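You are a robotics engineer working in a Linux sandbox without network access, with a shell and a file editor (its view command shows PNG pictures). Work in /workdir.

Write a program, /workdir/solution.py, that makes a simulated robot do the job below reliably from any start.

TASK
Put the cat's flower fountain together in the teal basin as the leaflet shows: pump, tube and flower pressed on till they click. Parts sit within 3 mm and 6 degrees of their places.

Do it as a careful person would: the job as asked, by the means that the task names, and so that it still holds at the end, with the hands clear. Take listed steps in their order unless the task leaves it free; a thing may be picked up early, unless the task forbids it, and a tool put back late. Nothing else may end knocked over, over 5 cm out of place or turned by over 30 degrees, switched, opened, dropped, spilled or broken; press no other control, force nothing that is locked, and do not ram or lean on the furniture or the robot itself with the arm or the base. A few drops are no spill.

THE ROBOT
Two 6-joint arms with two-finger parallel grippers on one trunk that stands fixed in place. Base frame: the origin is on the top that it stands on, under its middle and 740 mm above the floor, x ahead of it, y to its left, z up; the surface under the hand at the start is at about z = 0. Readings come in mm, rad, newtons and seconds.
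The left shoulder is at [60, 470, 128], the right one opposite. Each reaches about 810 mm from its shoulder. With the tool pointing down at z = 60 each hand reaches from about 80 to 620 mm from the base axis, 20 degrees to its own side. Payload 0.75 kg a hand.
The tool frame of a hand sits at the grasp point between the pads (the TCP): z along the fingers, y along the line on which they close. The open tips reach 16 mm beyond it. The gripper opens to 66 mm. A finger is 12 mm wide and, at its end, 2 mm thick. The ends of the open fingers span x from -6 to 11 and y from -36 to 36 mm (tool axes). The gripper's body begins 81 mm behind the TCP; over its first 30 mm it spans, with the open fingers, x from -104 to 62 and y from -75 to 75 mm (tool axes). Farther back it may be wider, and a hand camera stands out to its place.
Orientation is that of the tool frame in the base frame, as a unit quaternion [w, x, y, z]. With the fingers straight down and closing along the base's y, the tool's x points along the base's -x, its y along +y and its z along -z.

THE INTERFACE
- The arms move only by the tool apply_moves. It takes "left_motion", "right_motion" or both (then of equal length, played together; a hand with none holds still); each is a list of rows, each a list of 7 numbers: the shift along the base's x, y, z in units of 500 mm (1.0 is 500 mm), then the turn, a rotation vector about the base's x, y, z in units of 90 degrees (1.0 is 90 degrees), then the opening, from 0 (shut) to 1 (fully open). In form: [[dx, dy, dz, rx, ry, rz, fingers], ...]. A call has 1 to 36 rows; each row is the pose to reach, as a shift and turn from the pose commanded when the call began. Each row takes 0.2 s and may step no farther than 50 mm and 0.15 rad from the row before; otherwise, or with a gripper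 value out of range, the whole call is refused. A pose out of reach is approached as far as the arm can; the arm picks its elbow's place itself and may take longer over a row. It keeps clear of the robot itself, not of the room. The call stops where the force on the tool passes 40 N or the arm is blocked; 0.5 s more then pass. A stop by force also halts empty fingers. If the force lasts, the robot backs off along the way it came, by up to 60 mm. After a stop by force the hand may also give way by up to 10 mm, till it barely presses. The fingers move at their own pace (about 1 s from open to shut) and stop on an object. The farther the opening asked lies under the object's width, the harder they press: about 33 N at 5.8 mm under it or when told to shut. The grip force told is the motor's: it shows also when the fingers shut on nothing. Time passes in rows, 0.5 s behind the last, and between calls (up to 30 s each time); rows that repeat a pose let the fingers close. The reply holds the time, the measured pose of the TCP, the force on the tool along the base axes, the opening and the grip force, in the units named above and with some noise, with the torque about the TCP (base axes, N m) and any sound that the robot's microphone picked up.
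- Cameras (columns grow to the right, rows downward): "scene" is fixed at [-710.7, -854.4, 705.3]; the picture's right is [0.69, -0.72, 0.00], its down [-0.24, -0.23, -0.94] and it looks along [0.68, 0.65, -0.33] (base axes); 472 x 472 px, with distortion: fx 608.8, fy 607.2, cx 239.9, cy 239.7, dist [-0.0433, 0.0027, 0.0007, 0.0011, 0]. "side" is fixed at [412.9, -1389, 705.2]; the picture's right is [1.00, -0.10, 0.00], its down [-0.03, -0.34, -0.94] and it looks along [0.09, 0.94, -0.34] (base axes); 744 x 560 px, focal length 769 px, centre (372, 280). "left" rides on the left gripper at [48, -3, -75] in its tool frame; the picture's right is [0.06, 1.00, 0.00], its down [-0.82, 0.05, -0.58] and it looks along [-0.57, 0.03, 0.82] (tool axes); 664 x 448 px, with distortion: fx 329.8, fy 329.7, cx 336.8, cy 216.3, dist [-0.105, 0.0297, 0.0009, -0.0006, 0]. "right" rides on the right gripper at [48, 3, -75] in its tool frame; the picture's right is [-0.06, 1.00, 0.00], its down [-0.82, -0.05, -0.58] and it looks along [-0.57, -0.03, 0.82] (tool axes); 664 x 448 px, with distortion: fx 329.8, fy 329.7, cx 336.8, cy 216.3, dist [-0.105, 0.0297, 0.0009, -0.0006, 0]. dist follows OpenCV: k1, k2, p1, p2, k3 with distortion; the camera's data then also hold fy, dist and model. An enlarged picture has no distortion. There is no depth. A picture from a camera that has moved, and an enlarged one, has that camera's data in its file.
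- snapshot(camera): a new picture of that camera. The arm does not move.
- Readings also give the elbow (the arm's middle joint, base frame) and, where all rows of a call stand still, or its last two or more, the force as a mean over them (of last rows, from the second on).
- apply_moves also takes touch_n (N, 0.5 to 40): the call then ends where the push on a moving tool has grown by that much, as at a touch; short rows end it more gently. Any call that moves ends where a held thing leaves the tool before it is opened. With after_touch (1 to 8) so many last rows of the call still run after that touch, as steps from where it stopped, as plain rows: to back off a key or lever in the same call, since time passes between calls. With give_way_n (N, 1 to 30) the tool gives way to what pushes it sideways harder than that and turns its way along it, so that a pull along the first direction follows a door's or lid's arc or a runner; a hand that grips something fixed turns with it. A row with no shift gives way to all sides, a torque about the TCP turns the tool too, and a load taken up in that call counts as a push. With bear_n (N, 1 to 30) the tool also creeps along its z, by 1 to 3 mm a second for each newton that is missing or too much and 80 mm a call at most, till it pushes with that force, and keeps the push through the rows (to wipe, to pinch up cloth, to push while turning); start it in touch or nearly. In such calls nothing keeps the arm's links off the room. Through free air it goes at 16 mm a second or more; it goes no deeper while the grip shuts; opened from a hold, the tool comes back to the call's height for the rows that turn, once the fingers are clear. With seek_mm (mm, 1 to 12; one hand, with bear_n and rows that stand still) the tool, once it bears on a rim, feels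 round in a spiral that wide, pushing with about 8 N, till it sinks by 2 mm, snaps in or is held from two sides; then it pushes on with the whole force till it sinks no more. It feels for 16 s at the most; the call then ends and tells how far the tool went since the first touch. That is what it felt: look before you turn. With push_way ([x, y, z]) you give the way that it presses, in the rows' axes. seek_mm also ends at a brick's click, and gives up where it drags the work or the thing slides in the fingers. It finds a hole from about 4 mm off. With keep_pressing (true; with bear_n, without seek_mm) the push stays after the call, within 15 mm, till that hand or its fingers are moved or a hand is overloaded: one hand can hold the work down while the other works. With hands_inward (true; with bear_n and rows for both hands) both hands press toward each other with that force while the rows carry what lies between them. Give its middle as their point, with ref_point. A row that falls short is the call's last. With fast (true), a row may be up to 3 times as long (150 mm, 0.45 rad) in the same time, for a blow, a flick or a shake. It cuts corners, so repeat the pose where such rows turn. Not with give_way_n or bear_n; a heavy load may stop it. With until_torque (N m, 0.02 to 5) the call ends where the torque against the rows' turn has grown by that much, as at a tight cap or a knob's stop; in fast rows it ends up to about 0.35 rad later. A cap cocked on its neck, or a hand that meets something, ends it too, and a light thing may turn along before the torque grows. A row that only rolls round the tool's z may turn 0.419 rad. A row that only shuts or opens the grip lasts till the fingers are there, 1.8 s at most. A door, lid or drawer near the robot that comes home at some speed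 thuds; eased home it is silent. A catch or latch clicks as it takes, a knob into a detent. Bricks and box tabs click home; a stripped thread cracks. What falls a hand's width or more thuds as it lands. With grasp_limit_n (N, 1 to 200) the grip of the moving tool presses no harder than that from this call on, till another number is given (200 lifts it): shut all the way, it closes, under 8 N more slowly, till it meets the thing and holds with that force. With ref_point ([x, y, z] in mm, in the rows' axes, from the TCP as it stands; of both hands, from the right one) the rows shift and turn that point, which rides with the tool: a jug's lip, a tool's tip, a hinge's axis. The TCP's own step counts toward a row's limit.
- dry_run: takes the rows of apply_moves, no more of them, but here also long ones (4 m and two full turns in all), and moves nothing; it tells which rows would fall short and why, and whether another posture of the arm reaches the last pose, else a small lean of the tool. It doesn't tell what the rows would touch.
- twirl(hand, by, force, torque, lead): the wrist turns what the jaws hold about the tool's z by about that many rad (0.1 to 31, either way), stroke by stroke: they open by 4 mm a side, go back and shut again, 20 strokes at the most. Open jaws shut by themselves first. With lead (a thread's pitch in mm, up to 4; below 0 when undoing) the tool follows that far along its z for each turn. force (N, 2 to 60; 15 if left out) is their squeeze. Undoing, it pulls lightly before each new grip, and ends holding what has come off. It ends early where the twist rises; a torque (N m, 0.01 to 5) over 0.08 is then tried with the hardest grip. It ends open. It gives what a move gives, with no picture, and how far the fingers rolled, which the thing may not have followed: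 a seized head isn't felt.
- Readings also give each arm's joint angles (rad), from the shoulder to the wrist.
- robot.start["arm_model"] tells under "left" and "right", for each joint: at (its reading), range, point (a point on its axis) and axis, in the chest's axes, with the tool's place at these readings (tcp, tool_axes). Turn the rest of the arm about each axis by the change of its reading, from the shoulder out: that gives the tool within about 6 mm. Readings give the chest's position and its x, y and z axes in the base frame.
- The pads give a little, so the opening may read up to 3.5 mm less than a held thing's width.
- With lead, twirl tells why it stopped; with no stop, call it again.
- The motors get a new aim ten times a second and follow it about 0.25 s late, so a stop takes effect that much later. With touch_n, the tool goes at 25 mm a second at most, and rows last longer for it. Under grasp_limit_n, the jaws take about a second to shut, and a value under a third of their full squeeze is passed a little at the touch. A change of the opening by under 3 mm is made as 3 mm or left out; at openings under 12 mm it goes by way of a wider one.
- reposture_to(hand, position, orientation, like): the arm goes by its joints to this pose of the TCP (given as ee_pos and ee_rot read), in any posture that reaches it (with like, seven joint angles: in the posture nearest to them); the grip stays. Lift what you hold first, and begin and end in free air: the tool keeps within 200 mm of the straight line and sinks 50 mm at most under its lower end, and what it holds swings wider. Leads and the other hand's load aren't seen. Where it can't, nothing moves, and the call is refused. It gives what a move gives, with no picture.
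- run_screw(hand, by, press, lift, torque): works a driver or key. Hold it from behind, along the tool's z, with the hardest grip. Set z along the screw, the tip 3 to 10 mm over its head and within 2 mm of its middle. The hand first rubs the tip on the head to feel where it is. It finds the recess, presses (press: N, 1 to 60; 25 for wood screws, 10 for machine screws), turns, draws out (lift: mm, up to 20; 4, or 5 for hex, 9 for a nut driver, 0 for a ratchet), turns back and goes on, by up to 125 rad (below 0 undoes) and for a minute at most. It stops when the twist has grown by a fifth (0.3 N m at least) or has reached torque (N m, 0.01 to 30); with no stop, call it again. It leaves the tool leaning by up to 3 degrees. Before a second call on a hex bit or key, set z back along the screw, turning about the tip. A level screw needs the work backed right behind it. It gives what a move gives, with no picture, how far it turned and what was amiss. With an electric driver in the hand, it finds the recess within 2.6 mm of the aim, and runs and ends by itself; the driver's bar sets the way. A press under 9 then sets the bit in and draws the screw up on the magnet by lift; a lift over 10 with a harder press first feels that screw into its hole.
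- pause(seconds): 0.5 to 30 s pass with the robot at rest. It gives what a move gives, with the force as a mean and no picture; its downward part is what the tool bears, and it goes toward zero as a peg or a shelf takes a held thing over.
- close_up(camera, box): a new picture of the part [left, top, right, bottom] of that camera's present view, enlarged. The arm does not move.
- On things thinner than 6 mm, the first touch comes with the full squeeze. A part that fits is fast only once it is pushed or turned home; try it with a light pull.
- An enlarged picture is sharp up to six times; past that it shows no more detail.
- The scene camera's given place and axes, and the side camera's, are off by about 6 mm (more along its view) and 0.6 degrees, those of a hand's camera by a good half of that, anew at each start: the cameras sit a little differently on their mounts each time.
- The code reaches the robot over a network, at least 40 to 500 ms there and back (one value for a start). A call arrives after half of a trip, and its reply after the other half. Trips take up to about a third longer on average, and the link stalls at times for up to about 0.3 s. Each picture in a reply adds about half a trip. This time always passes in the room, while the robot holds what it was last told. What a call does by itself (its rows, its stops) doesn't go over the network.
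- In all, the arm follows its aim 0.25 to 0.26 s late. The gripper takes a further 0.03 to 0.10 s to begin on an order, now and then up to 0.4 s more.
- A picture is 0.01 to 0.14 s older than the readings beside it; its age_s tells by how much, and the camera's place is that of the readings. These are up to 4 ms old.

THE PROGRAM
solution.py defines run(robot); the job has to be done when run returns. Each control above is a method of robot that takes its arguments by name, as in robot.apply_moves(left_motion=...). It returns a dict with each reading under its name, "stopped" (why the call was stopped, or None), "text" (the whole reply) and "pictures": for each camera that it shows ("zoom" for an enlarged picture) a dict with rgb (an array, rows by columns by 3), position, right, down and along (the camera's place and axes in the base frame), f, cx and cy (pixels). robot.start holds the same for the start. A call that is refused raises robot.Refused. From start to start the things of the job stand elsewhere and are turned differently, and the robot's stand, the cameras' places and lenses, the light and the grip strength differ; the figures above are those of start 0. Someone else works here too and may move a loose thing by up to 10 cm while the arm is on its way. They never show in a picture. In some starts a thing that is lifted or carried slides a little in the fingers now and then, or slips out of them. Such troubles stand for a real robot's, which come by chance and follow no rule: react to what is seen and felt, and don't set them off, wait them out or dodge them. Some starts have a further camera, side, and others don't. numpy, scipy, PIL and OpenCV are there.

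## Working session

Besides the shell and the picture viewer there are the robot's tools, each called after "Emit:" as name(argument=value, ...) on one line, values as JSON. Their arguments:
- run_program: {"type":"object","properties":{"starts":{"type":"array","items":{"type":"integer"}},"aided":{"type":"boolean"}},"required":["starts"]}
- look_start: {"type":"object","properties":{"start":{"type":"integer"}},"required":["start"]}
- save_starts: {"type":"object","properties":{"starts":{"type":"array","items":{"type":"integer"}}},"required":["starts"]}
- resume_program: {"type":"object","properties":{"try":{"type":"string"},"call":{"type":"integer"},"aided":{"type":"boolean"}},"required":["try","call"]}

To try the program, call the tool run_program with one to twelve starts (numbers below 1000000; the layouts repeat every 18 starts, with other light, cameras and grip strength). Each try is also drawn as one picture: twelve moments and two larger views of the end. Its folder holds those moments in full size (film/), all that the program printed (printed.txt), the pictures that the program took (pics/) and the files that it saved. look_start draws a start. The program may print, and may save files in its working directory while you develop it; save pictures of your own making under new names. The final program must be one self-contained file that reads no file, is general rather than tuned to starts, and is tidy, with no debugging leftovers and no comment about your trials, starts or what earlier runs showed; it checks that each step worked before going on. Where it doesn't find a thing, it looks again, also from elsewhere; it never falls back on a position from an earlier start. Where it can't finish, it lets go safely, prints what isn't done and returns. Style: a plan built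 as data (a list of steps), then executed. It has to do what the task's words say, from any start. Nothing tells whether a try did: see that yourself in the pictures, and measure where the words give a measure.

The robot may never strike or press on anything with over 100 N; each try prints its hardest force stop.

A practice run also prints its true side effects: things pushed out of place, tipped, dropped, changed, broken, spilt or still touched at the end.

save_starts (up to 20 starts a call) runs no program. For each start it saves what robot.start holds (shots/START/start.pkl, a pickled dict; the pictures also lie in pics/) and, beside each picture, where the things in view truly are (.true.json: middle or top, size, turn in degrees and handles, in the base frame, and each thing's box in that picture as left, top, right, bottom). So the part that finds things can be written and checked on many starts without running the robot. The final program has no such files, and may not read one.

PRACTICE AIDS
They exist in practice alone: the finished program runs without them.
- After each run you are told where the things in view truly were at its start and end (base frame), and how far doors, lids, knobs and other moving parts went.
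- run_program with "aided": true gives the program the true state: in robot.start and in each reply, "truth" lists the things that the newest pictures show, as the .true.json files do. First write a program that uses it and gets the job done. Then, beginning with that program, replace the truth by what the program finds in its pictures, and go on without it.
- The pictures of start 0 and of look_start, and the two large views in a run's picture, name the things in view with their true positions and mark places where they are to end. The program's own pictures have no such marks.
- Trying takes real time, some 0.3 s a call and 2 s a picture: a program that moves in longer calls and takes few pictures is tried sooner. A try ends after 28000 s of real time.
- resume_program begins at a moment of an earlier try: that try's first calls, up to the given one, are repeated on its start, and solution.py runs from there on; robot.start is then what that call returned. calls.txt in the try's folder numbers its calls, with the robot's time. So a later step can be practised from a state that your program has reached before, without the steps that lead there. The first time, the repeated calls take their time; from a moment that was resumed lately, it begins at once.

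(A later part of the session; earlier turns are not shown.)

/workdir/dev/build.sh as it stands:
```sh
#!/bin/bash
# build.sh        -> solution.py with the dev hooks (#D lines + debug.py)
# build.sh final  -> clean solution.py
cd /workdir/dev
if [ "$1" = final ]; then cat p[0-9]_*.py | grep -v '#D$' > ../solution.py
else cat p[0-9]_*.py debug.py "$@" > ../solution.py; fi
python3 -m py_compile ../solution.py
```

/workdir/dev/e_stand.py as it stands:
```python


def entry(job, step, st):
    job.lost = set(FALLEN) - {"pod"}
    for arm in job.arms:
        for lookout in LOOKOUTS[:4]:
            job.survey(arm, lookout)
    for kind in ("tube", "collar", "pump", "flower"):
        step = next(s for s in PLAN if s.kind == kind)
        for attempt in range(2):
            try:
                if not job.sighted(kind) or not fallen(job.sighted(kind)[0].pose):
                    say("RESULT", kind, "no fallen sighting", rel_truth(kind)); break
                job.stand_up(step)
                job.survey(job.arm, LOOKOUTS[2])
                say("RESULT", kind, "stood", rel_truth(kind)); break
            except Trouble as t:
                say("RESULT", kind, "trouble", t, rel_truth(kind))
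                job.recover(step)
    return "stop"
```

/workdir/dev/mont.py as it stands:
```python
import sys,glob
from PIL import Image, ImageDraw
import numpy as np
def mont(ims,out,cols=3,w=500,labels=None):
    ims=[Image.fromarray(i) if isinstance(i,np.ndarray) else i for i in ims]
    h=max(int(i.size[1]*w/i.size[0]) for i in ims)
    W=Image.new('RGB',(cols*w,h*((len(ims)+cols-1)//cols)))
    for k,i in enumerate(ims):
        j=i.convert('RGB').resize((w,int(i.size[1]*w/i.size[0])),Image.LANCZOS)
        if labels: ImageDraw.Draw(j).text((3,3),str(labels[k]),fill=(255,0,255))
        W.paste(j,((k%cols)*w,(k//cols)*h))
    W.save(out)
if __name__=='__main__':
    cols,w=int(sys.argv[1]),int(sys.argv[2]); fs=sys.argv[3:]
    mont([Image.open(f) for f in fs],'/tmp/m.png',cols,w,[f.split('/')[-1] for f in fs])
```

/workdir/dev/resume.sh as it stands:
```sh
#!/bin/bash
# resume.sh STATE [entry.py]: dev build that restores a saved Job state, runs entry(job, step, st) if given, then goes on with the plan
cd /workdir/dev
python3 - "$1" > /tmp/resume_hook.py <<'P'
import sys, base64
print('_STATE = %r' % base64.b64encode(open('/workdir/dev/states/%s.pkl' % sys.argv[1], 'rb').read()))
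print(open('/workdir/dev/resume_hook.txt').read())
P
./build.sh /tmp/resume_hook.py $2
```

Emit:
resume_program(try="025_start102", call=101, aided=true)

```text
start 102: the program ran to its end; ended at 484 s after 85 calls; force stops 0; side effects: cf riser on the floor; picture: runs/034_start102/film.png
truly, at the start (base frame, mm): fountain basin middle [271.0, -13.0, 39.0], turned -88.0 degrees; foam collar middle [273.0, 132.0, 19.0], turned -88.0 degrees; filter dish middle [361.0, 263.0, 18.0], turned -88.0 degrees; charcoal pod middle [201.0, -137.0, 15.0], turned -88.0 degrees; charcoal pod middle [280.0, -155.0, 15.0], turned -88.0 degrees; drinking disc middle [381.0, -281.0, 21.0], turned -88.0 degrees; fountain pump middle [193.0, 107.0, 30.0], turned -88.0 degrees; riser tube middle [201.0, 180.0, 42.0], turned -88.0 degrees; flower spout middle [216.0, -227.0, 24.0], turned -88.0 degrees; flower fountain board middle [313.0, -11.0, 12.0], turned -88.0 degrees; green t-shirt middle [361.0, -502.0, 32.0], its own corners (two of the hem, then the upper outer ends) [[365.0, -581.0, 1.0], [357.0, -509.0, 1.0], [459.0, -453.0, 1.0], [284.0, -557.0, 1.0]], the middle of its top edge [383.0, -418.0, 5.0], 20% lying open; flower fountain leaflet middle [659.0, 361.0, 133.0], turned -90.0 degrees
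truly, at the end (base frame, mm): fountain basin middle [271.0, -13.0, 39.0], turned -88.0 degrees; foam collar middle [430.0, 180.0, 19.0], turned 2.0 degrees; filter dish middle [361.0, 263.0, 18.0], turned -88.0 degrees; charcoal pod middle [201.0, -137.0, 15.0], turned -88.0 degrees; charcoal pod middle [280.0, -155.0, 15.0], turned -88.0 degrees; drinking disc middle [381.0, -281.0, 21.0], turned -88.0 degrees; fountain pump middle [224.0, 85.0, 27.0], turned -23.0 degrees; flower spout middle [157.0, -237.0, 16.0], turned -35.0 degrees; flower fountain leaflet middle [659.0, 361.0, 133.0], turned -90.0 degrees; green t-shirt middle [361.0, -502.0, 32.0], its own corners (two of the hem, then the upper outer ends) [[365.0, -581.0, 1.0], [357.0, -509.0, 1.0], [459.0, -453.0, 1.0], [284.0, -557.0, 1.0]], the middle of its top edge [383.0, -418.0, 5.0], 20% lying open; flower fountain board middle [313.0, -11.0, 12.0], turned -88.0 degrees
```

```bash
cd /workdir/dev; grep "RESULT\|pick \|STAND\|set down\|STOPPED\|gripped\|down \[" ../runs/034_start102/log.txt | cut -c1-150; ./resume.sh 025_start103_102 e_stand.py
```

```text
 40 RESULT tube no fallen sighting []
 42 pick collar yaw -78 of -78 roll 0 lean -15 open 66 room 16
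 50 down [0.9 1.9 0.2]
 51 gripped 53.3 0.2
 51 STAND UP at [199.0  97.0   8.0] yaw 20 lean 35 room 9 [([156.0, 185.0, -3.0], [-4.0, 75.0], 90)]
 53 STOPPED stopped in row 5 (left hand): the held thing left the tool; the commanded pose is now the measured one
 53 RESULT collar trouble stopped in row 5 (left hand): the held thing left the tool; the commanded pose is now the measured one [([159.0, 193.0, -20.
 58 RESULT collar no fallen sighting [([159.0, 193.0, -20.0], [8.0, 30.0], 0)]
 58 RESULT pump trouble the hand finds no room round the pump [([-47.0, 98.0, -12.0], [5.0, 49.0], 90)]
 58 RESULT pump no fallen sighting [([-47.0, 98.0, -12.0], [5.0, 49.0], 90)]
 60 pick flower yaw 174 of 174 roll 0 lean -10 open 48 room 58
 69 down [ 0.8 -0.2  0.0]
 70 gripped 20.3 33.6
 70 STAND UP at [ 161.5 -234.4   -2.1] yaw 157 lean 30 room 47 [([-114.0, -223.0, -19.0], [-15.0, 55.0], 48)]
 76 STOPPED stopped in row 8 (right hand): the force on the tool changed by as much as was asked; the commanded pose now lies on the row's line, as fa
 76 set down [-0.9  2.8  5.6] tilt [ 1.2  0.1 -0.3] F [ 1.6 -0.6  0.9] w 20.3
 85 RESULT flower stood [([-114.0, -224.0, -23.0], [0.0, 32.0], 0)]
```

Emit:
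resume_program(try="025_start103", call=102, aided=true)

```text
start 103: the program ran to its end; ended at 558 s after 125 calls; force stops 0; side effects: none; picture: runs/035_start103/film.png
truly, at the start (base frame, mm): fountain basin middle [260.0, 9.0, 39.0], turned -89.0 degrees; foam collar middle [264.0, 154.0, 19.0], turned -89.0 degrees; filter dish middle [354.0, 283.0, 18.0], turned -89.0 degrees; charcoal pod middle [189.0, -115.0, 15.0], turned -89.0 degrees; charcoal pod middle [268.0, -133.0, 15.0], turned -89.0 degrees; drinking disc middle [367.0, -261.0, 21.0], turned -89.0 degrees; fountain pump middle [184.0, 129.0, 30.0], turned -89.0 degrees; riser tube middle [193.0, 202.0, 42.0], turned -89.0 degrees; flower spout middle [203.0, -205.0, 24.0], turned -89.0 degrees; flower fountain board middle [302.0, 10.0, 12.0], turned -89.0 degrees; filter housing middle [418.0, 342.0, -110.0], turned -90.0 degrees; filter base middle [366.0, 70.0, -141.0], turned -90.0 degrees; flower fountain leaflet middle [654.0, 366.0, 133.0], turned -90.0 degrees; water purifier board middle [310.0, 70.0, -168.0], turned -90.0 degrees; resin cartridge middle [422.0, -205.0, -142.0], turned -90.0 degrees
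truly, at the end (base frame, mm): fountain basin middle [260.0, 9.0, 39.0], turned -89.0 degrees; foam collar middle [337.0, 143.0, 19.0], turned -69.0 degrees; filter dish middle [354.0, 283.0, 18.0], turned -89.0 degrees; charcoal pod middle [189.0, -115.0, 15.0], turned -89.0 degrees; charcoal pod middle [268.0, -133.0, 15.0], turned -89.0 degrees; drinking disc middle [367.0, -261.0, 21.0], turned -89.0 degrees; fountain pump middle [26.0, 68.0, 19.0], turned 25.0 degrees; riser tube middle [213.0, 201.0, 17.0], turned -173.0 degrees; flower spout middle [186.0, -224.0, 24.0], turned 19.0 degrees; green t-shirt middle [361.0, -502.0, 32.0], its own corners (two of the hem, then the upper outer ends) [[365.0, -581.0, 1.0], [357.0, -509.0, 1.0], [459.0, -453.0, 1.0], [284.0, -557.0, 1.0]], the middle of its top edge [383.0, -418.0, 5.0], 20% lying open; flower fountain leaflet middle [654.0, 366.0, 133.0], turned -90.0 degrees; filter housing middle [418.0, 342.0, -110.0], turned -90.0 degrees; flower fountain board middle [302.0, 10.0, 12.0], turned -89.0 degrees
truly, parts that move: brown carton back bottom flap turns from 90 (shut) to 0 (open) degrees: 0 at the start, 0 to 0 on the way, 0 at the end
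```

```bash
cd /workdir/dev; grep "RESULT\|pick \|STAND\|set down\|STOPPED\|gripped\|down \[" ../runs/035_start103/log.txt | cut -c1-150; ./build.sh final
```

```text
 47 RESULT tube trouble the hand finds no room round the tube [([-47.0, 192.0, -22.0], [5.0, 28.0], 90)]
 47 RESULT tube no fallen sighting [([-47.0, 192.0, -22.0], [5.0, 28.0], 90)]
 47 RESULT collar no fallen sighting [([77.0, 134.0, -20.0], [8.0, 30.0], 180)]
 47 pick pump yaw -65 of -65 roll 0 lean -25 open 64 room 70
 69 RESULT pump trouble the hand could not be lined up with the pump [([-234.0, 59.0, -20.0], [-6.0, 44.0], 90)]
 71 pick pump yaw -64 of -64 roll 0 lean -25 open 64 room 67
 93 RESULT pump trouble the hand could not be lined up with the pump [([-234.0, 59.0, -20.0], [-6.0, 44.0], 90)]
 96 pick flower yaw -18 of -18 roll 0 lean -10 open 48 room 62
105 down [-0.6  0.5  0.2]
106 gripped 20.4 27.1
106 STAND UP at [ 183.6 -219.1    6.3] yaw 154 lean 30 room 53 [([-67.0, -236.0, -11.0], [-10.0, 66.0], 43)]
112 STOPPED stopped in row 10 (right hand): the force on the tool changed by as much as was asked; the commanded pose now lies on the row's line, as f
112 set down [-1.2  0.6 -1.8] tilt [ 0.6  0.4 -0.0] F [ 0.6 -0.3  0.5] w 20.4
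125 RESULT flower stood [([-74.0, -233.0, -15.0], [8.0, 40.0], 0)]
```

```bash
cd /workdir/dev; grep "spot pump\|spot pod\|see pump" ../runs/033_start100/log.txt | cut -c1-140; cd ../runs/033_start100; python3 ../../dev/mont.py 4 400 $(ls d*spot_pump* | tail -3) $(ls d*see_pump* | head -1)
```

```text
  7   [3] spot pod score 0.38 seen 499 moved [ 0.2 -1.5  1.5] turned [-0.1 -0.7  0.0] trust 0.38 at [220.0 139.0   0.0]
  7   [4] spot pump score 0.87 seen 291 moved [0.9 0.2 1.9] turned [ 0.9  1.6 -0.4] trust 0.87 at [201.0 149.0  21.0]
 13   [8] spot pump score 0.55 seen 230 moved [-1.8 -1.2 -0.1] turned [0.5 1.0 2.7] trust 0.55 at [185.0 155.0  36.0]
 14   [9] spot pod score 0.33 seen 469 moved [-0.3 -0.3  1.5] turned [-0.6 -0.0 -0.0] trust 0.33 at [209.0 132.0   9.0]
 18   [11] spot pod score 0.35 seen 600 moved [-0.4 -1.1  0.3] turned [ 0.2 -0.2 -0.0] trust 0.35 at [205.0 127.0  -2.0]
 18   [12] spot pump score 0.84 seen 308 moved [-0.3 -0.8 -0.1] turned [0.4 0.7 0.4] trust 0.84 at [193.0 142.0  24.0]
 20   [14] spot pump score 0.33 seen 187 moved [ 1.2  0.0 -0.3] turned [ 1.9 -0.0  1.7] trust 0.31 at [ 58.0 367.0  35.0]
 26   [16] spot pod score 0.85 seen 468 moved [-0.2 -0.1 -0.6] turned [ 0.2  0.0 -0.0] trust 0.85 at [ 277.0 -140.0    7.0]
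 36   [22] spot pump score 0.63 seen 225 moved [-1.9 -0.7  4.7] turned [-0.1  0.0  0.2] trust 0.60 at [ 528.0 -399.0   52.0]
 45   [29] spot pump score 0.51 seen 310 moved [ 0.5 -2.6  5.9] turned [-0.0 -1.8  0.1] trust 0.46 at [ 169.0 -444.0   52.0]
 51   [31] see pump score 0.41 seen 279 moved [ -5.7 -28.6  -6.5] turned [-0.4  0.0 11.5] 
 78   [38] spot pump score 0.57 seen 260 moved [-2.5 -1.2  7.2] turned [-0.1  0.0  0.5] trust 0.48 at [ 530.0 -400.0   55.0]
```

View /tmp/m.png

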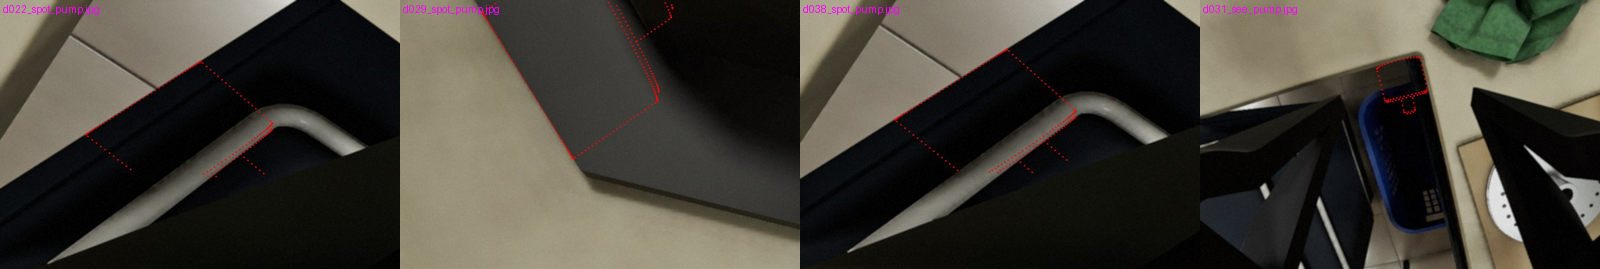

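```bash
cd /workdir; ls dev; wc -l dev/p*.py solution.py
```

```text
Run 032 did NOT reproduce the slip (cached resume differs; flower still held, dropped upright) -> rolled grasp UNTESTED. 033-035 staged: flower stood 3/3, tube refused (no room, top towards basin) 2/2, collar slipped, pump 0/3
an1.py
an2.py
an3.py
an4.py
an5.py
an6.py
b2.py
b3.py
b4.py
b5.py
b6.py
base0.py
build.sh
bundle.py
c1.py
c2.py
c3.py
c4.py
c5.py
c6.py
colours.pkl
d1.py
d10.py
d11.py
d2.py
d3.py
d4.py
d5.py
d6.py
d7.py
d8.py
d9.py
data.py
debug.py
dims.py
e_jam.py
e_look.py
e_lost.py
e_lost2.py
e_stand.py
e_tip.py
exp1.py
exp2.py
exp3.py
exp4.py
exp5.py
exp6.py
f1.py
f2.py
f3.py
f4.py
f5.py
f6.py
f7.py
fing.py
fing2.py
fing3.py
kin.py
logger.py
mont.py
old_p3_018.txt
old_p3_020.txt
old_p3_028.txt
old_p4_020.txt
old_p4_028.txt
old_p5_015.txt
old_p5_018.txt
old_p5_020.txt
old_p5_024.txt
old_p5_028.txt
p0_head.py
p1_shapes.py
p2_view.py
p3_arm.py
p4_search.py
p5_job.py
replay.py
resume.sh
resume_hook.txt
sh2.py
sh3.py
sh4.py
sh5.py
shapes0.py
state.py
states
t1.py
t2.py
t3.py
t4.py
t5.py
t6.py
tipdata.py
vt.py
    64 dev/p0_head.py
   171 dev/p1_shapes.py
   196 dev/p2_view.py
   221 dev/p3_arm.py
   143 dev/p4_search.py
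   677 dev/p5_job.py
  1441 solution.py
  2913 total
```

```bash
cd /workdir/dev; cat p0_head.py p1_shapes.py p2_view.py
```

```text
"""Assemble the cat's flower fountain with two arms, guided by the hand cameras."""
from collections import namedtuple

import cv2
import numpy as np
from scipy.spatial.transform import Rotation

X, Y, Z = np.eye(3)
DOWN = np.diag([-1.0, 1.0, -1.0])   # tool axes with the fingers straight down


# ---------------------------------------------------------------- geometry

def unit(v):
    return v / np.linalg.norm(v, axis=-1, keepdims=True)


def turn(rotvec):
    return Rotation.from_rotvec(rotvec).as_matrix()


def rotvec(matrix):
    return Rotation.from_matrix(matrix).as_rotvec()


def swing(a, b):
    """The shortest turn that takes direction a to direction b."""
    axis = np.cross(a, b)
    return turn(axis / max(np.linalg.norm(axis), 1e-12) * angle(a, b))


def angle(a, b):
    return np.arctan2(np.linalg.norm(np.cross(a, b)), a @ b)


def across(v, axis):
    """The part of v at right angles to the axis."""
    return v - (v @ axis) * axis


class Pose(namedtuple("Pose", "p R")):
    """A place in mm and a set of axes (the columns of R)."""

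    def at(self, points):
        return np.asarray(points, float) @ self.R.T + self.p

    def local(self, points):
        return (np.asarray(points, float) - self.p) @ self.R

    def __mul__(self, other):
        return Pose(self.at(other.p), self.R @ other.R)

    def inv(self):
        return Pose(-self.p @ self.R, self.R.T)

    def shifted(self, by):
        return Pose(self.p + by, self.R)

    @property
    def axis(self):
        return self.R[:, 2]


ORIGIN = Pose(np.zeros(3), np.eye(3))

# ---------------------------------------------------------------- the parts' shapes

def circle(radius, z, x=0.0, y=0.0, lobes=0.0):
    """Points round a level circle; with lobes, round eight petals that deep."""
    a = np.linspace(0, 2 * np.pi, int(20 * radius) + 1)
    r = radius - lobes * (1 - np.abs(np.cos(4 * a)))
    return np.c_[x + r * np.cos(a), y + r * np.sin(a), np.full(len(a), z)]


def line(a, b):
    return np.linspace(a, b, int(3 * np.linalg.norm(np.subtract(a, b))) + 2)


class Shape:
    """A turned part and the edges that show on it.

    section: its outline as (radius, height); circles: its edges round the axis, as rows of
    close points; walls: (radius, bottom, top) of its cylinders; marks: its other edges;
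    repeat: how often these look the same in a full turn.
    """

    def __init__(self, section, circles, walls, marks=(), repeat=0):
        self.section = np.array(section, float)
        self.curves, self.walls, self.repeat = [*circles, *marks], walls, repeat
        self.plain = Shape(section, circles, walls) if marks else self
        self.radius, self.height = self.section.max(axis=0)
        rim = np.vstack([line(a, b) for a, b in zip(section, section[1:])])
        self.skyline = np.array([(r, rim[np.abs(rim[:, 0] - r) < 1, 1].max())
                                 for r in np.linspace(rim[:, 0].min(), self.radius, 40)])

    def edges(self, eye, gap):
        """Points on the edges seen from the eye (own axes) and their tangents."""
        points, tangents = [np.zeros((0, 3))], [np.zeros((0, 3))]
        for curve in self.curves:
            stride = int(np.clip(gap * 3, 1, max(len(curve) // 6, 1)))
            pick = np.arange(stride // 2, len(curve) - 1, stride)
            points.append(curve[pick])
            tangents.append(unit(curve[pick + 1] - curve[np.maximum(pick - 1, 0)]))
        for r, z0, z1 in self.walls:
            away = np.hypot(eye[0], eye[1])
            n = max(2, int((z1 - z0) / gap * away / np.linalg.norm(eye))) if away > 1.2 * r else 0
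            z = z0 + (np.arange(n) + 0.5) * (z1 - z0) / max(n, 1)
            for side in (-1, 1):
                a = np.arctan2(eye[1], eye[0]) + side * np.arccos(min(1, r / max(away, 1e-6)))
                points.append(np.c_[np.full(n, r * np.cos(a)), np.full(n, r * np.sin(a)), z])
                tangents.append(np.tile(Z, (n, 1)))
        points, tangents = np.vstack(points), np.vstack(tangents)
        free = ~self.hides(points, eye, 2.5)
        return points[free], tangents[free]

    def hides(self, points, eye, skin=0.5):
        """Whether the part stands between each point and the eye (own axes)."""
        ray = eye - points
        reach = np.linalg.norm(ray, axis=1)
        ray = ray / reach[:, None]
        dd = ray[:, 0] ** 2 + ray[:, 1] ** 2
        pd = points[:, 0] * ray[:, 0] + points[:, 1] * ray[:, 1]
        pp = points[:, 0] ** 2 + points[:, 1] ** 2
        hit = np.zeros(len(points), bool)
        with np.errstate(divide="ignore", invalid="ignore"):
            for (r0, z0), (r1, z1) in zip(self.section, self.section[1:]):
                if z0 == z1:
                    t = (z0 - points[:, 2]) / ray[:, 2]
                    rr = pp + 2 * pd * t + dd * t * t
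                    hit |= (t > 0.2 * skin) & (t < reach) & ((rr - r0 * r0) * (rr - r1 * r1) <= 0)
                    continue
                slope = (r1 - r0) / (z1 - z0)
                u, v = r0 + slope * (points[:, 2] - z0), slope * ray[:, 2]
                a, b, c = dd - v * v, pd - u * v, pp - u * u
                root = np.sqrt(b * b - a * c)
                for t in ((-b - root) / a, (-b + root) / a):
                    z = points[:, 2] + t * ray[:, 2]
                    hit |= (t > 0.2 * skin) & (t < reach) & ((z - z0) * (z - z1) <= 0)
        return hit

    def gap(self, points):
        """How near the points (own axes) come to the part as they are lowered from above."""
        beside = np.hypot(points[:, 0], points[:, 1])[:, None] - self.skyline[:, 0]
        return np.hypot(beside, np.maximum(points[:, 2:] - self.skyline[:, 1], 0)).min()


class Squashed:
    """A soft part as it looks when it is pressed to a share of its width along its own y."""

    def __init__(self, shape, share):
        self.shape, self.scale = shape, np.array([1, share, 1])

    def edges(self, eye, gap):
        return [part * self.scale for part in self.shape.edges(eye / self.scale, gap)]

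    def hides(self, points, eye):
        return self.shape.hides(points / self.scale, eye / self.scale)


RING = 43.0   # how far the dish's two pod rings lie from its middle
SHAPES = {
    "basin": Shape(
        [(0, 0), (79.75, 0), (79.75, 60.5), (78.25, 62), (75.25, 62), (73.75, 60.5), (73.75, 8), (22.6, 8),
         (22.6, 15), (20.7, 15), (19.5, 13.8), (19.5, 8), (0, 8)],
        [circle(79.7, 1.2), circle(79.75, 60.5), circle(78.25, 62), circle(75.25, 62), circle(73.75, 60.5),
         circle(73.75, 8), circle(22.6, 15), circle(20.7, 15), circle(19.5, 13.8), circle(19.5, 8)],
        [(79.75, 0, 60.5)]),
    "pump": Shape(
        [(0, 0), (18.2, 0), (19, 0.8), (19, 28.5), (17.5, 30), (5, 30), (5, 42.5), (3.5, 44), (0, 44)],
        [circle(19, 0.8), circle(19, 28.5), circle(17.5, 30), circle(5, 42.5), circle(3.5, 44)],
        [(19, 0.8, 28.5), (5, 30, 42.5)]),
    "collar": Shape(
        [(21.2, 0), (28, 0), (28, 21.5), (27.5, 22), (21.2, 22), (19.7, 20.5), (19.7, 1.2), (21.2, 0)],
        [circle(28, 0.4), circle(27.8, 21.8), circle(21.2, 22), circle(19.7, 20.5), circle(19.7, 1.2)],
        [(28, 0, 21.5)]),
    "tube": Shape(
        [(6.4, 0), (8.1, 0), (8.5, 0.4), (8.5, 67), (7.5, 68), (6.4, 68), (5.4, 67), (5.2, 1.2), (6.4, 0)],
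        [circle(5.2, 1.2), circle(6.4, 0), circle(8.1, 0), circle(8.5, 0.4),
         circle(8.5, 67), circle(7.5, 68), circle(6.4, 68), circle(5.4, 67)],
        [(8.5, 0.4, 67)]),
    "dish": Shape(
        [(9.2, 0), (72, 0), (72, 16.4), (79.8, 16.4), (79.8, 18.8), (69.1, 18.8), (69.1, 3.3), (14, 3.3),
         (14, 20.1), (9.2, 20.1), (9.2, 0)],
        [circle(79.8, 18.8), circle(79.8, 16.4), circle(69.1, 18.8), circle(69.1, 3.3), circle(72, 0.6),
         circle(14, 3.3), circle(14, 20.1), circle(9.2, 20.1)],
        [(14, 3.3, 20.1), (72, 0.6, 16.4)],
        [circle(r, z, x) for x in (-RING, RING) for r, z in ((20.65, 6.4), (23.25, 7.3))], repeat=2),
    "ring": Shape([(20.65, 0), (23.25, 0), (23.25, 4), (21.6, 4), (20.65, 3.1), (20.65, 0)], [], []),
    "pod": Shape(
        [(0, 0), (19, 0), (20, 1), (20, 13), (19, 14), (0, 14)],
        [circle(20, 1), circle(20.1, 4), circle(20.1, 10), circle(20, 13), circle(19, 14)],
        [(20, 1, 13)]),
    "disc": Shape(
        [(9.2, 0), (79.8, 0), (79.8, 3.4), (78.6, 3.4), (78.6, 6), (15, 6), (15, 26), (9.2, 26), (9.2, 0)],
        [circle(79.8, 0.05), circle(79.8, 3.4), circle(78.6, 6), circle(15, 6), circle(15, 26), circle(9.2, 26)],
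        [(15, 6, 26)],
        [circle(2.55, 6.1, 61.95 * np.cos(a), 61.95 * np.sin(a)) for a in np.arange(24) * np.pi / 12], repeat=24),
    "flower": Shape(
        [(8.7, 0), (13, 0), (13, 15.7), (25, 15.7), (23, 17.8), (11, 17.8), (11, 27.8), (7, 32), (0, 32)],
        [circle(11, 17.8), circle(11, 27.8), circle(7.05, 32)],
        [(11, 17.8, 27.8)],
        [circle(29.3, 15.8, lobes=6.3), circle(28.3, 17.9, lobes=6.05)], repeat=8),
}

PEDESTAL = Shape([(0, 0), (100, 0), (100, 18), (55, 18), (55, 220), (0, 220)], [], [])   # an arm's, with its shoulder
TIP = np.array([2.5, 0.0, 16.0])   # the middle between the fingertips, in tool axes


class Fingers:
    """The two fingers as the hand's own camera sees them, at a given opening."""

    def __init__(self, width):
        outer, top, under = np.array([(7.4, 1.9, 16), (7.4, 0, 16), (-2.5, 0, 16)])
        back, belly = np.array([(0.198, 0.443, -1), (-0.359, 0.101, -1)])
        lines = [line(outer + back, outer + 36 * back), line(top - X, under + X),
                 line(under + 2 * belly, under + 40 * belly)]
        knuckle, root = outer + 40 * back, under + 75 * belly
        corners = [under, top, outer, knuckle, knuckle + (3, 20, 0), knuckle + (3, 90, 0), root + 110 * Y, root]
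        border = np.vstack([np.linspace(a, b, 12) for a, b in zip(corners, corners[1:] + corners[:1])])
        sides = [np.array([1, side, 1]) for side in (-1, 1)]
        self.curves = [(c + Y * width / 2) * side for side in sides for c in lines]
        self.borders = [(border + Y * width / 2) * side for side in sides]

    def edges(self, eye, gap):
        picks = [c[::2] for c in self.curves]
        return np.vstack(picks), np.vstack([np.tile(unit(c[1] - c[0]), (len(c), 1)) for c in picks])

    def cover(self, view, tool):
        """Mark the part of the picture that the fingers fill."""
        margin = int(4 + 2.0 * view.scale(tool.p))
        for border in self.borders:
            polygon = [np.clip(view.project(tool.at(border)), -20000, 20000).astype(np.int32)]
            cv2.fillPoly(view.covered, polygon, 1)
            cv2.polylines(view.covered, polygon, True, 1, margin)


# ---------------------------------------------------------------- pictures and edge fitting

def camera_pose(pic):
    axes = np.array([pic["right"], pic["down"], pic["along"]], float).T
    return Pose(np.array(pic["position"], float), Rotation.from_matrix(axes).as_matrix())


class View:
    """A picture with its camera, and the things known to block its sight."""

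    def __init__(self, pic, camera=None):
        self.camera = camera or camera_pose(pic)
        self.rgb = np.asarray(pic["rgb"])[:, :, :3]
        self.size = np.array(self.rgb.shape[1::-1])
        self.f = np.array([pic["f"], pic.get("fy") or pic["f"]], float)
        self.centre = np.array([pic["cx"], pic["cy"]], float) - 0.5
        dist = pic.get("dist")
        self.dist = np.zeros(4) if dist is None else np.array(dist, float)[:4]
        self.tone = np.log(self.rgb.astype(np.float32) + 25) * 100
        self.covered = np.zeros(self.rgb.shape[:2], np.uint8)
        self.blockers = []
        self.maps = {}

    def project(self, points):
        v = self.camera.local(points)
        depth = np.maximum(v[..., 2], 1e-3)
        x, y = v[..., 0] / depth, v[..., 1] / depth
        k1, k2, p1, p2 = self.dist
        rr = np.minimum(x * x + y * y, 4)
        gain = 1 + k1 * rr + k2 * rr * rr
        u = x * gain + 2 * p1 * x * y + p2 * (rr + 2 * x * x)
        w = y * gain + p1 * (rr + 2 * y * y) + 2 * p2 * x * y
        return np.stack([u, w], axis=-1) * self.f + self.centre

    def ray(self, pixels):
        matrix = np.array([[self.f[0], 0, self.centre[0]], [0, self.f[1], self.centre[1]], [0, 0, 1]])
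        xy = cv2.undistortPoints(np.array(pixels, float).reshape(-1, 1, 2), matrix, self.dist)[:, 0]
        return unit(np.c_[xy, np.ones(len(xy))] @ self.camera.R.T)

    def scale(self, point):
        """Pixels per mm at a point."""
        return self.f[0] / max(self.camera.local(point)[2], 30.0)

    def shows(self, pixels):
        inside = ((pixels > 3) & (pixels < self.size - 4)).all(axis=-1)
        return inside & (self.read(self.covered, pixels) == 0)

    def read(self, image, pixels):
        index = np.clip(np.rint(pixels), 0, self.size - 1).astype(int)
        return image[index[..., 1], index[..., 0]]

    def blocked(self, points):
        hidden = np.zeros(len(points), bool)
        for shape, pose in self.blockers:
            hidden |= shape.hides(pose.local(points), pose.local(self.camera.p))
        return hidden

    def outline(self, shape, pose, gap=4.0, anywhere=False):
        """The shape's edge points in sight: own points, pixels and normals."""
        gap = max(gap / self.scale(pose.p), 0.5)
        own, tangents = shape.edges(pose.local(self.camera.p), gap)
        points = pose.at(own)
        pixels = self.project(points)
        along = self.project(pose.at(own + 0.05 * tangents)) - pixels
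        normals = np.c_[along[:, 1], -along[:, 0]] / (np.linalg.norm(along, axis=1)[:, None] + 1e-12)
        keep = (anywhere | self.shows(pixels)) & ~self.blocked(points)
        return own[keep], pixels[keep], normals[keep]

    def contrast(self, pixels, normals, reach):
        """Edge strength along each normal, in half-pixel steps out to either side."""
        steps = np.arange(-2 * reach - 6, 2 * reach + 7) / 2
        side = np.c_[-normals[:, 1], normals[:, 0]]
        total = 0
        for k in (-2, -1, 0, 1, 2):
            grid = (pixels + k * side)[:, None] + steps[None, :, None] * normals[:, None]
            total = total + cv2.remap(self.tone, grid.astype(np.float32), None, cv2.INTER_LINEAR,
                                      borderMode=cv2.BORDER_REPLICATE) / 5
        slope = cv2.sepFilter2D(total, -1, SLOPE, np.ones(1, np.float32))
        return steps[5:-5], np.sqrt((slope[:, 5:-5] ** 2).mean(axis=2))

    def nearest_edges(self, pixels, normals, spread):
        """For each point the offset of the likeliest edge along its normal, and its clearness."""
        steps, strength = self.contrast(pixels, normals, int(np.ceil(2.5 * spread)))
        left, mid, right = strength[:, :-2], strength[:, 1:-1], strength[:, 2:]
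        clear = np.where((mid >= left) & (mid > right), mid ** 2 / (mid ** 2 + FAINT ** 2), 0)
        best = np.argmax(clear * np.exp(-0.5 * (steps[1:-1] / spread) ** 2), axis=1)
        rows = np.arange(len(best))
        a, b, c = left[rows, best], mid[rows, best], right[rows, best]
        fine = np.clip(0.5 * (a - c) / np.minimum(a - 2 * b + c, -1e-6), -0.5, 0.5)
        return steps[1:-1][best] + 0.5 * fine, clear[rows, best]


_taps = np.arange(-5, 6) / 2
SLOPE = (_taps * np.exp(-0.5 * (_taps / 0.7) ** 2)).astype(np.float32)
SLOPE /= SLOPE @ _taps.astype(np.float32)
FAINT = 3.0   # the edge strength that counts half

Fit = namedtuple("Fit", "pose score seen")


def refine(view, shape, pose, loose, prior=None, spread=1.5):
    """Fit a shape's edges to the picture.

    loose: how far the prior pose may be off, along and about its own axes (mm, degrees).
    """
    prior = prior or pose
    frame = np.kron(np.eye(2), prior.R.T) / np.r_[loose[:3], np.radians(loose[3:])][:, None]
    scale = view.scale(pose.p)
    for span in np.r_[np.geomspace(spread, 0.3, 5), 0.3]:
        own, pixels, normals = view.outline(shape, pose)
        if len(own) < 6:
            return Fit(pose, 0.0, 0.0)
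        width = max(span * scale, 0.9)
        offset, clear = view.nearest_edges(pixels, normals, width)
        arm = own @ pose.R.T
        grad = np.stack([((view.project(arm + pose.p + 0.01 * e) - pixels) * normals).sum(1) / 0.01
                         for e in np.eye(3)], axis=1)
        rows = np.c_[grad, np.cross(arm, grad)]
        noise = max(0.35, 0.1 * scale) * np.sqrt(max(len(own), 30) / 30)
        back = np.r_[prior.p - pose.p, rotvec(prior.R @ pose.R.T)]
        step = np.zeros(6)
        for _ in range(4):
            weight = clear / (noise * (1 + ((offset - rows @ step) / (0.8 * width)) ** 2)) ** 2
            info = rows.T @ (rows * weight[:, None]) + frame.T @ frame
            step = np.linalg.solve(info, rows.T @ (weight * offset) + frame.T @ frame @ back)
        pose = Pose(pose.p + step[:3], turn(step[3:]) @ pose.R)
    agree = clear * np.exp(-0.5 * (offset / max(0.9, 0.35 * scale)) ** 2)
    return Fit(pose, agree.mean(), len(own) * max(4 / scale, 0.5))


def edge_maps(view, slack):
    """For eight directions: how clear an edge lies within slack pixels of each pixel."""
    if slack not in view.maps:
        smooth = cv2.GaussianBlur(view.tone, (0, 0), 0.9)
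        gx, gy = (cv2.Sobel(smooth, -1, i, 1 - i, scale=1 / 8) for i in (1, 0))
        xx, xy, yy = (gx * gx).mean(2), (gx * gy).mean(2), (gy * gy).mean(2)
        disc = cv2.getStructuringElement(cv2.MORPH_ELLIPSE, (2 * slack + 1,) * 2)
        maps = []
        for a in np.arange(8) * np.pi / 4:
            power = np.maximum((xx - yy) * np.cos(a) + 2 * xy * np.sin(a) - 0.6 * (xx + yy), 0) * 2.5
            clear = (power / (power + (1.5 * FAINT) ** 2)).astype(np.float32)
            maps.append(cv2.GaussianBlur(cv2.dilate(clear, disc), (0, 0), 0.5 + 0.5 * slack))
        view.maps[slack] = np.stack(maps)
    return view.maps[slack]


def template(view, shape, pose):
    """Up to 150 edge points (own axes) with their directions in the picture, in eighths."""
    own, _, normals = view.outline(shape, pose, gap=4.0, anywhere=True)
    pick = np.unique(np.linspace(0, len(own) - 1, min(len(own), 150)).astype(int))
    return own[pick], np.rint(np.arctan2(normals[pick, 1], normals[pick, 0]) * 8 / np.pi).astype(int) % 8


def match(view, points, ways, slack):
    """For each row of points, how well the picture's edges agree with them."""
    pixels = view.project(points)
    index = np.clip(np.rint(pixels), 0, view.size - 1).astype(int)
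    shown = view.shows(pixels)
    agree = edge_maps(view, slack)[ways, index[..., 1], index[..., 0]]
    return (agree * shown).sum(-1) / (shown.sum(-1) + 0.15 * len(ways) + 1)


def locate(view, shape, guess, loose):
    """Search ever more finely about the guess, then fit from the best few poses found."""
    own, ways = template(view, shape, guess)
    if view.shows(view.project(guess.at(own))).sum() < 6:
        return Fit(guess, 0.0, 0.0)
    spread = np.r_[loose[:3], np.radians(loose[3:])]

    def points(trials):
        spins = turn(trials[:, 3:] * spread[3:])
        return guess.at(own @ spins.transpose(0, 2, 1) + trials[:, None, :3] * spread[:3])

    drift = (view.project(points(0.01 * np.eye(6))) - view.project(guess.at(own))).reshape(6, -1) / 0.01
    sway, modes = np.linalg.eigh(drift @ drift.T / len(own))
    coarse = 2.0
    while np.prod(np.sqrt(1 + 4 * sway / coarse ** 2)) > 1000:
        coarse *= 1.15
    dice = np.random.default_rng(0)
    best = np.zeros((1, 6))
    for grain in [None, *np.geomspace(coarse, 1.2, 4)]:
        steps = dice.normal(size=(1000 if grain else 2500, 6))
        if grain:
            steps = 0.7 * (steps / np.sqrt(1 + sway / grain ** 2)) @ modes.T
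        trials = np.vstack([best, best[np.arange(len(steps)) % len(best)] + steps])
        slack = int(np.clip(round(0.6 * (grain or coarse)), 1, 8))
        score = match(view, points(trials), ways, slack) - 0.004 * (trials ** 2).sum(1)
        best = []
        while len(best) < 12 and np.isfinite(score).any():
            best.append(trials[np.argmax(score)])
            score[((trials - best[-1]) @ modes) ** 2 @ sway < (grain or coarse) ** 2] = -np.inf
        best = np.array(best)
    fits = [refine(view, shape, guess * Pose(trial[:3], turn(trial[3:])), loose, guess,
                   max(0.6, 2.5 / view.scale(guess.p))) for trial in best[:3] * spread]
    return max(fits, key=lambda fit: fit.score - 0.004 * np.sum((guess.local(fit.pose.p) / loose[:3]) ** 2))
```

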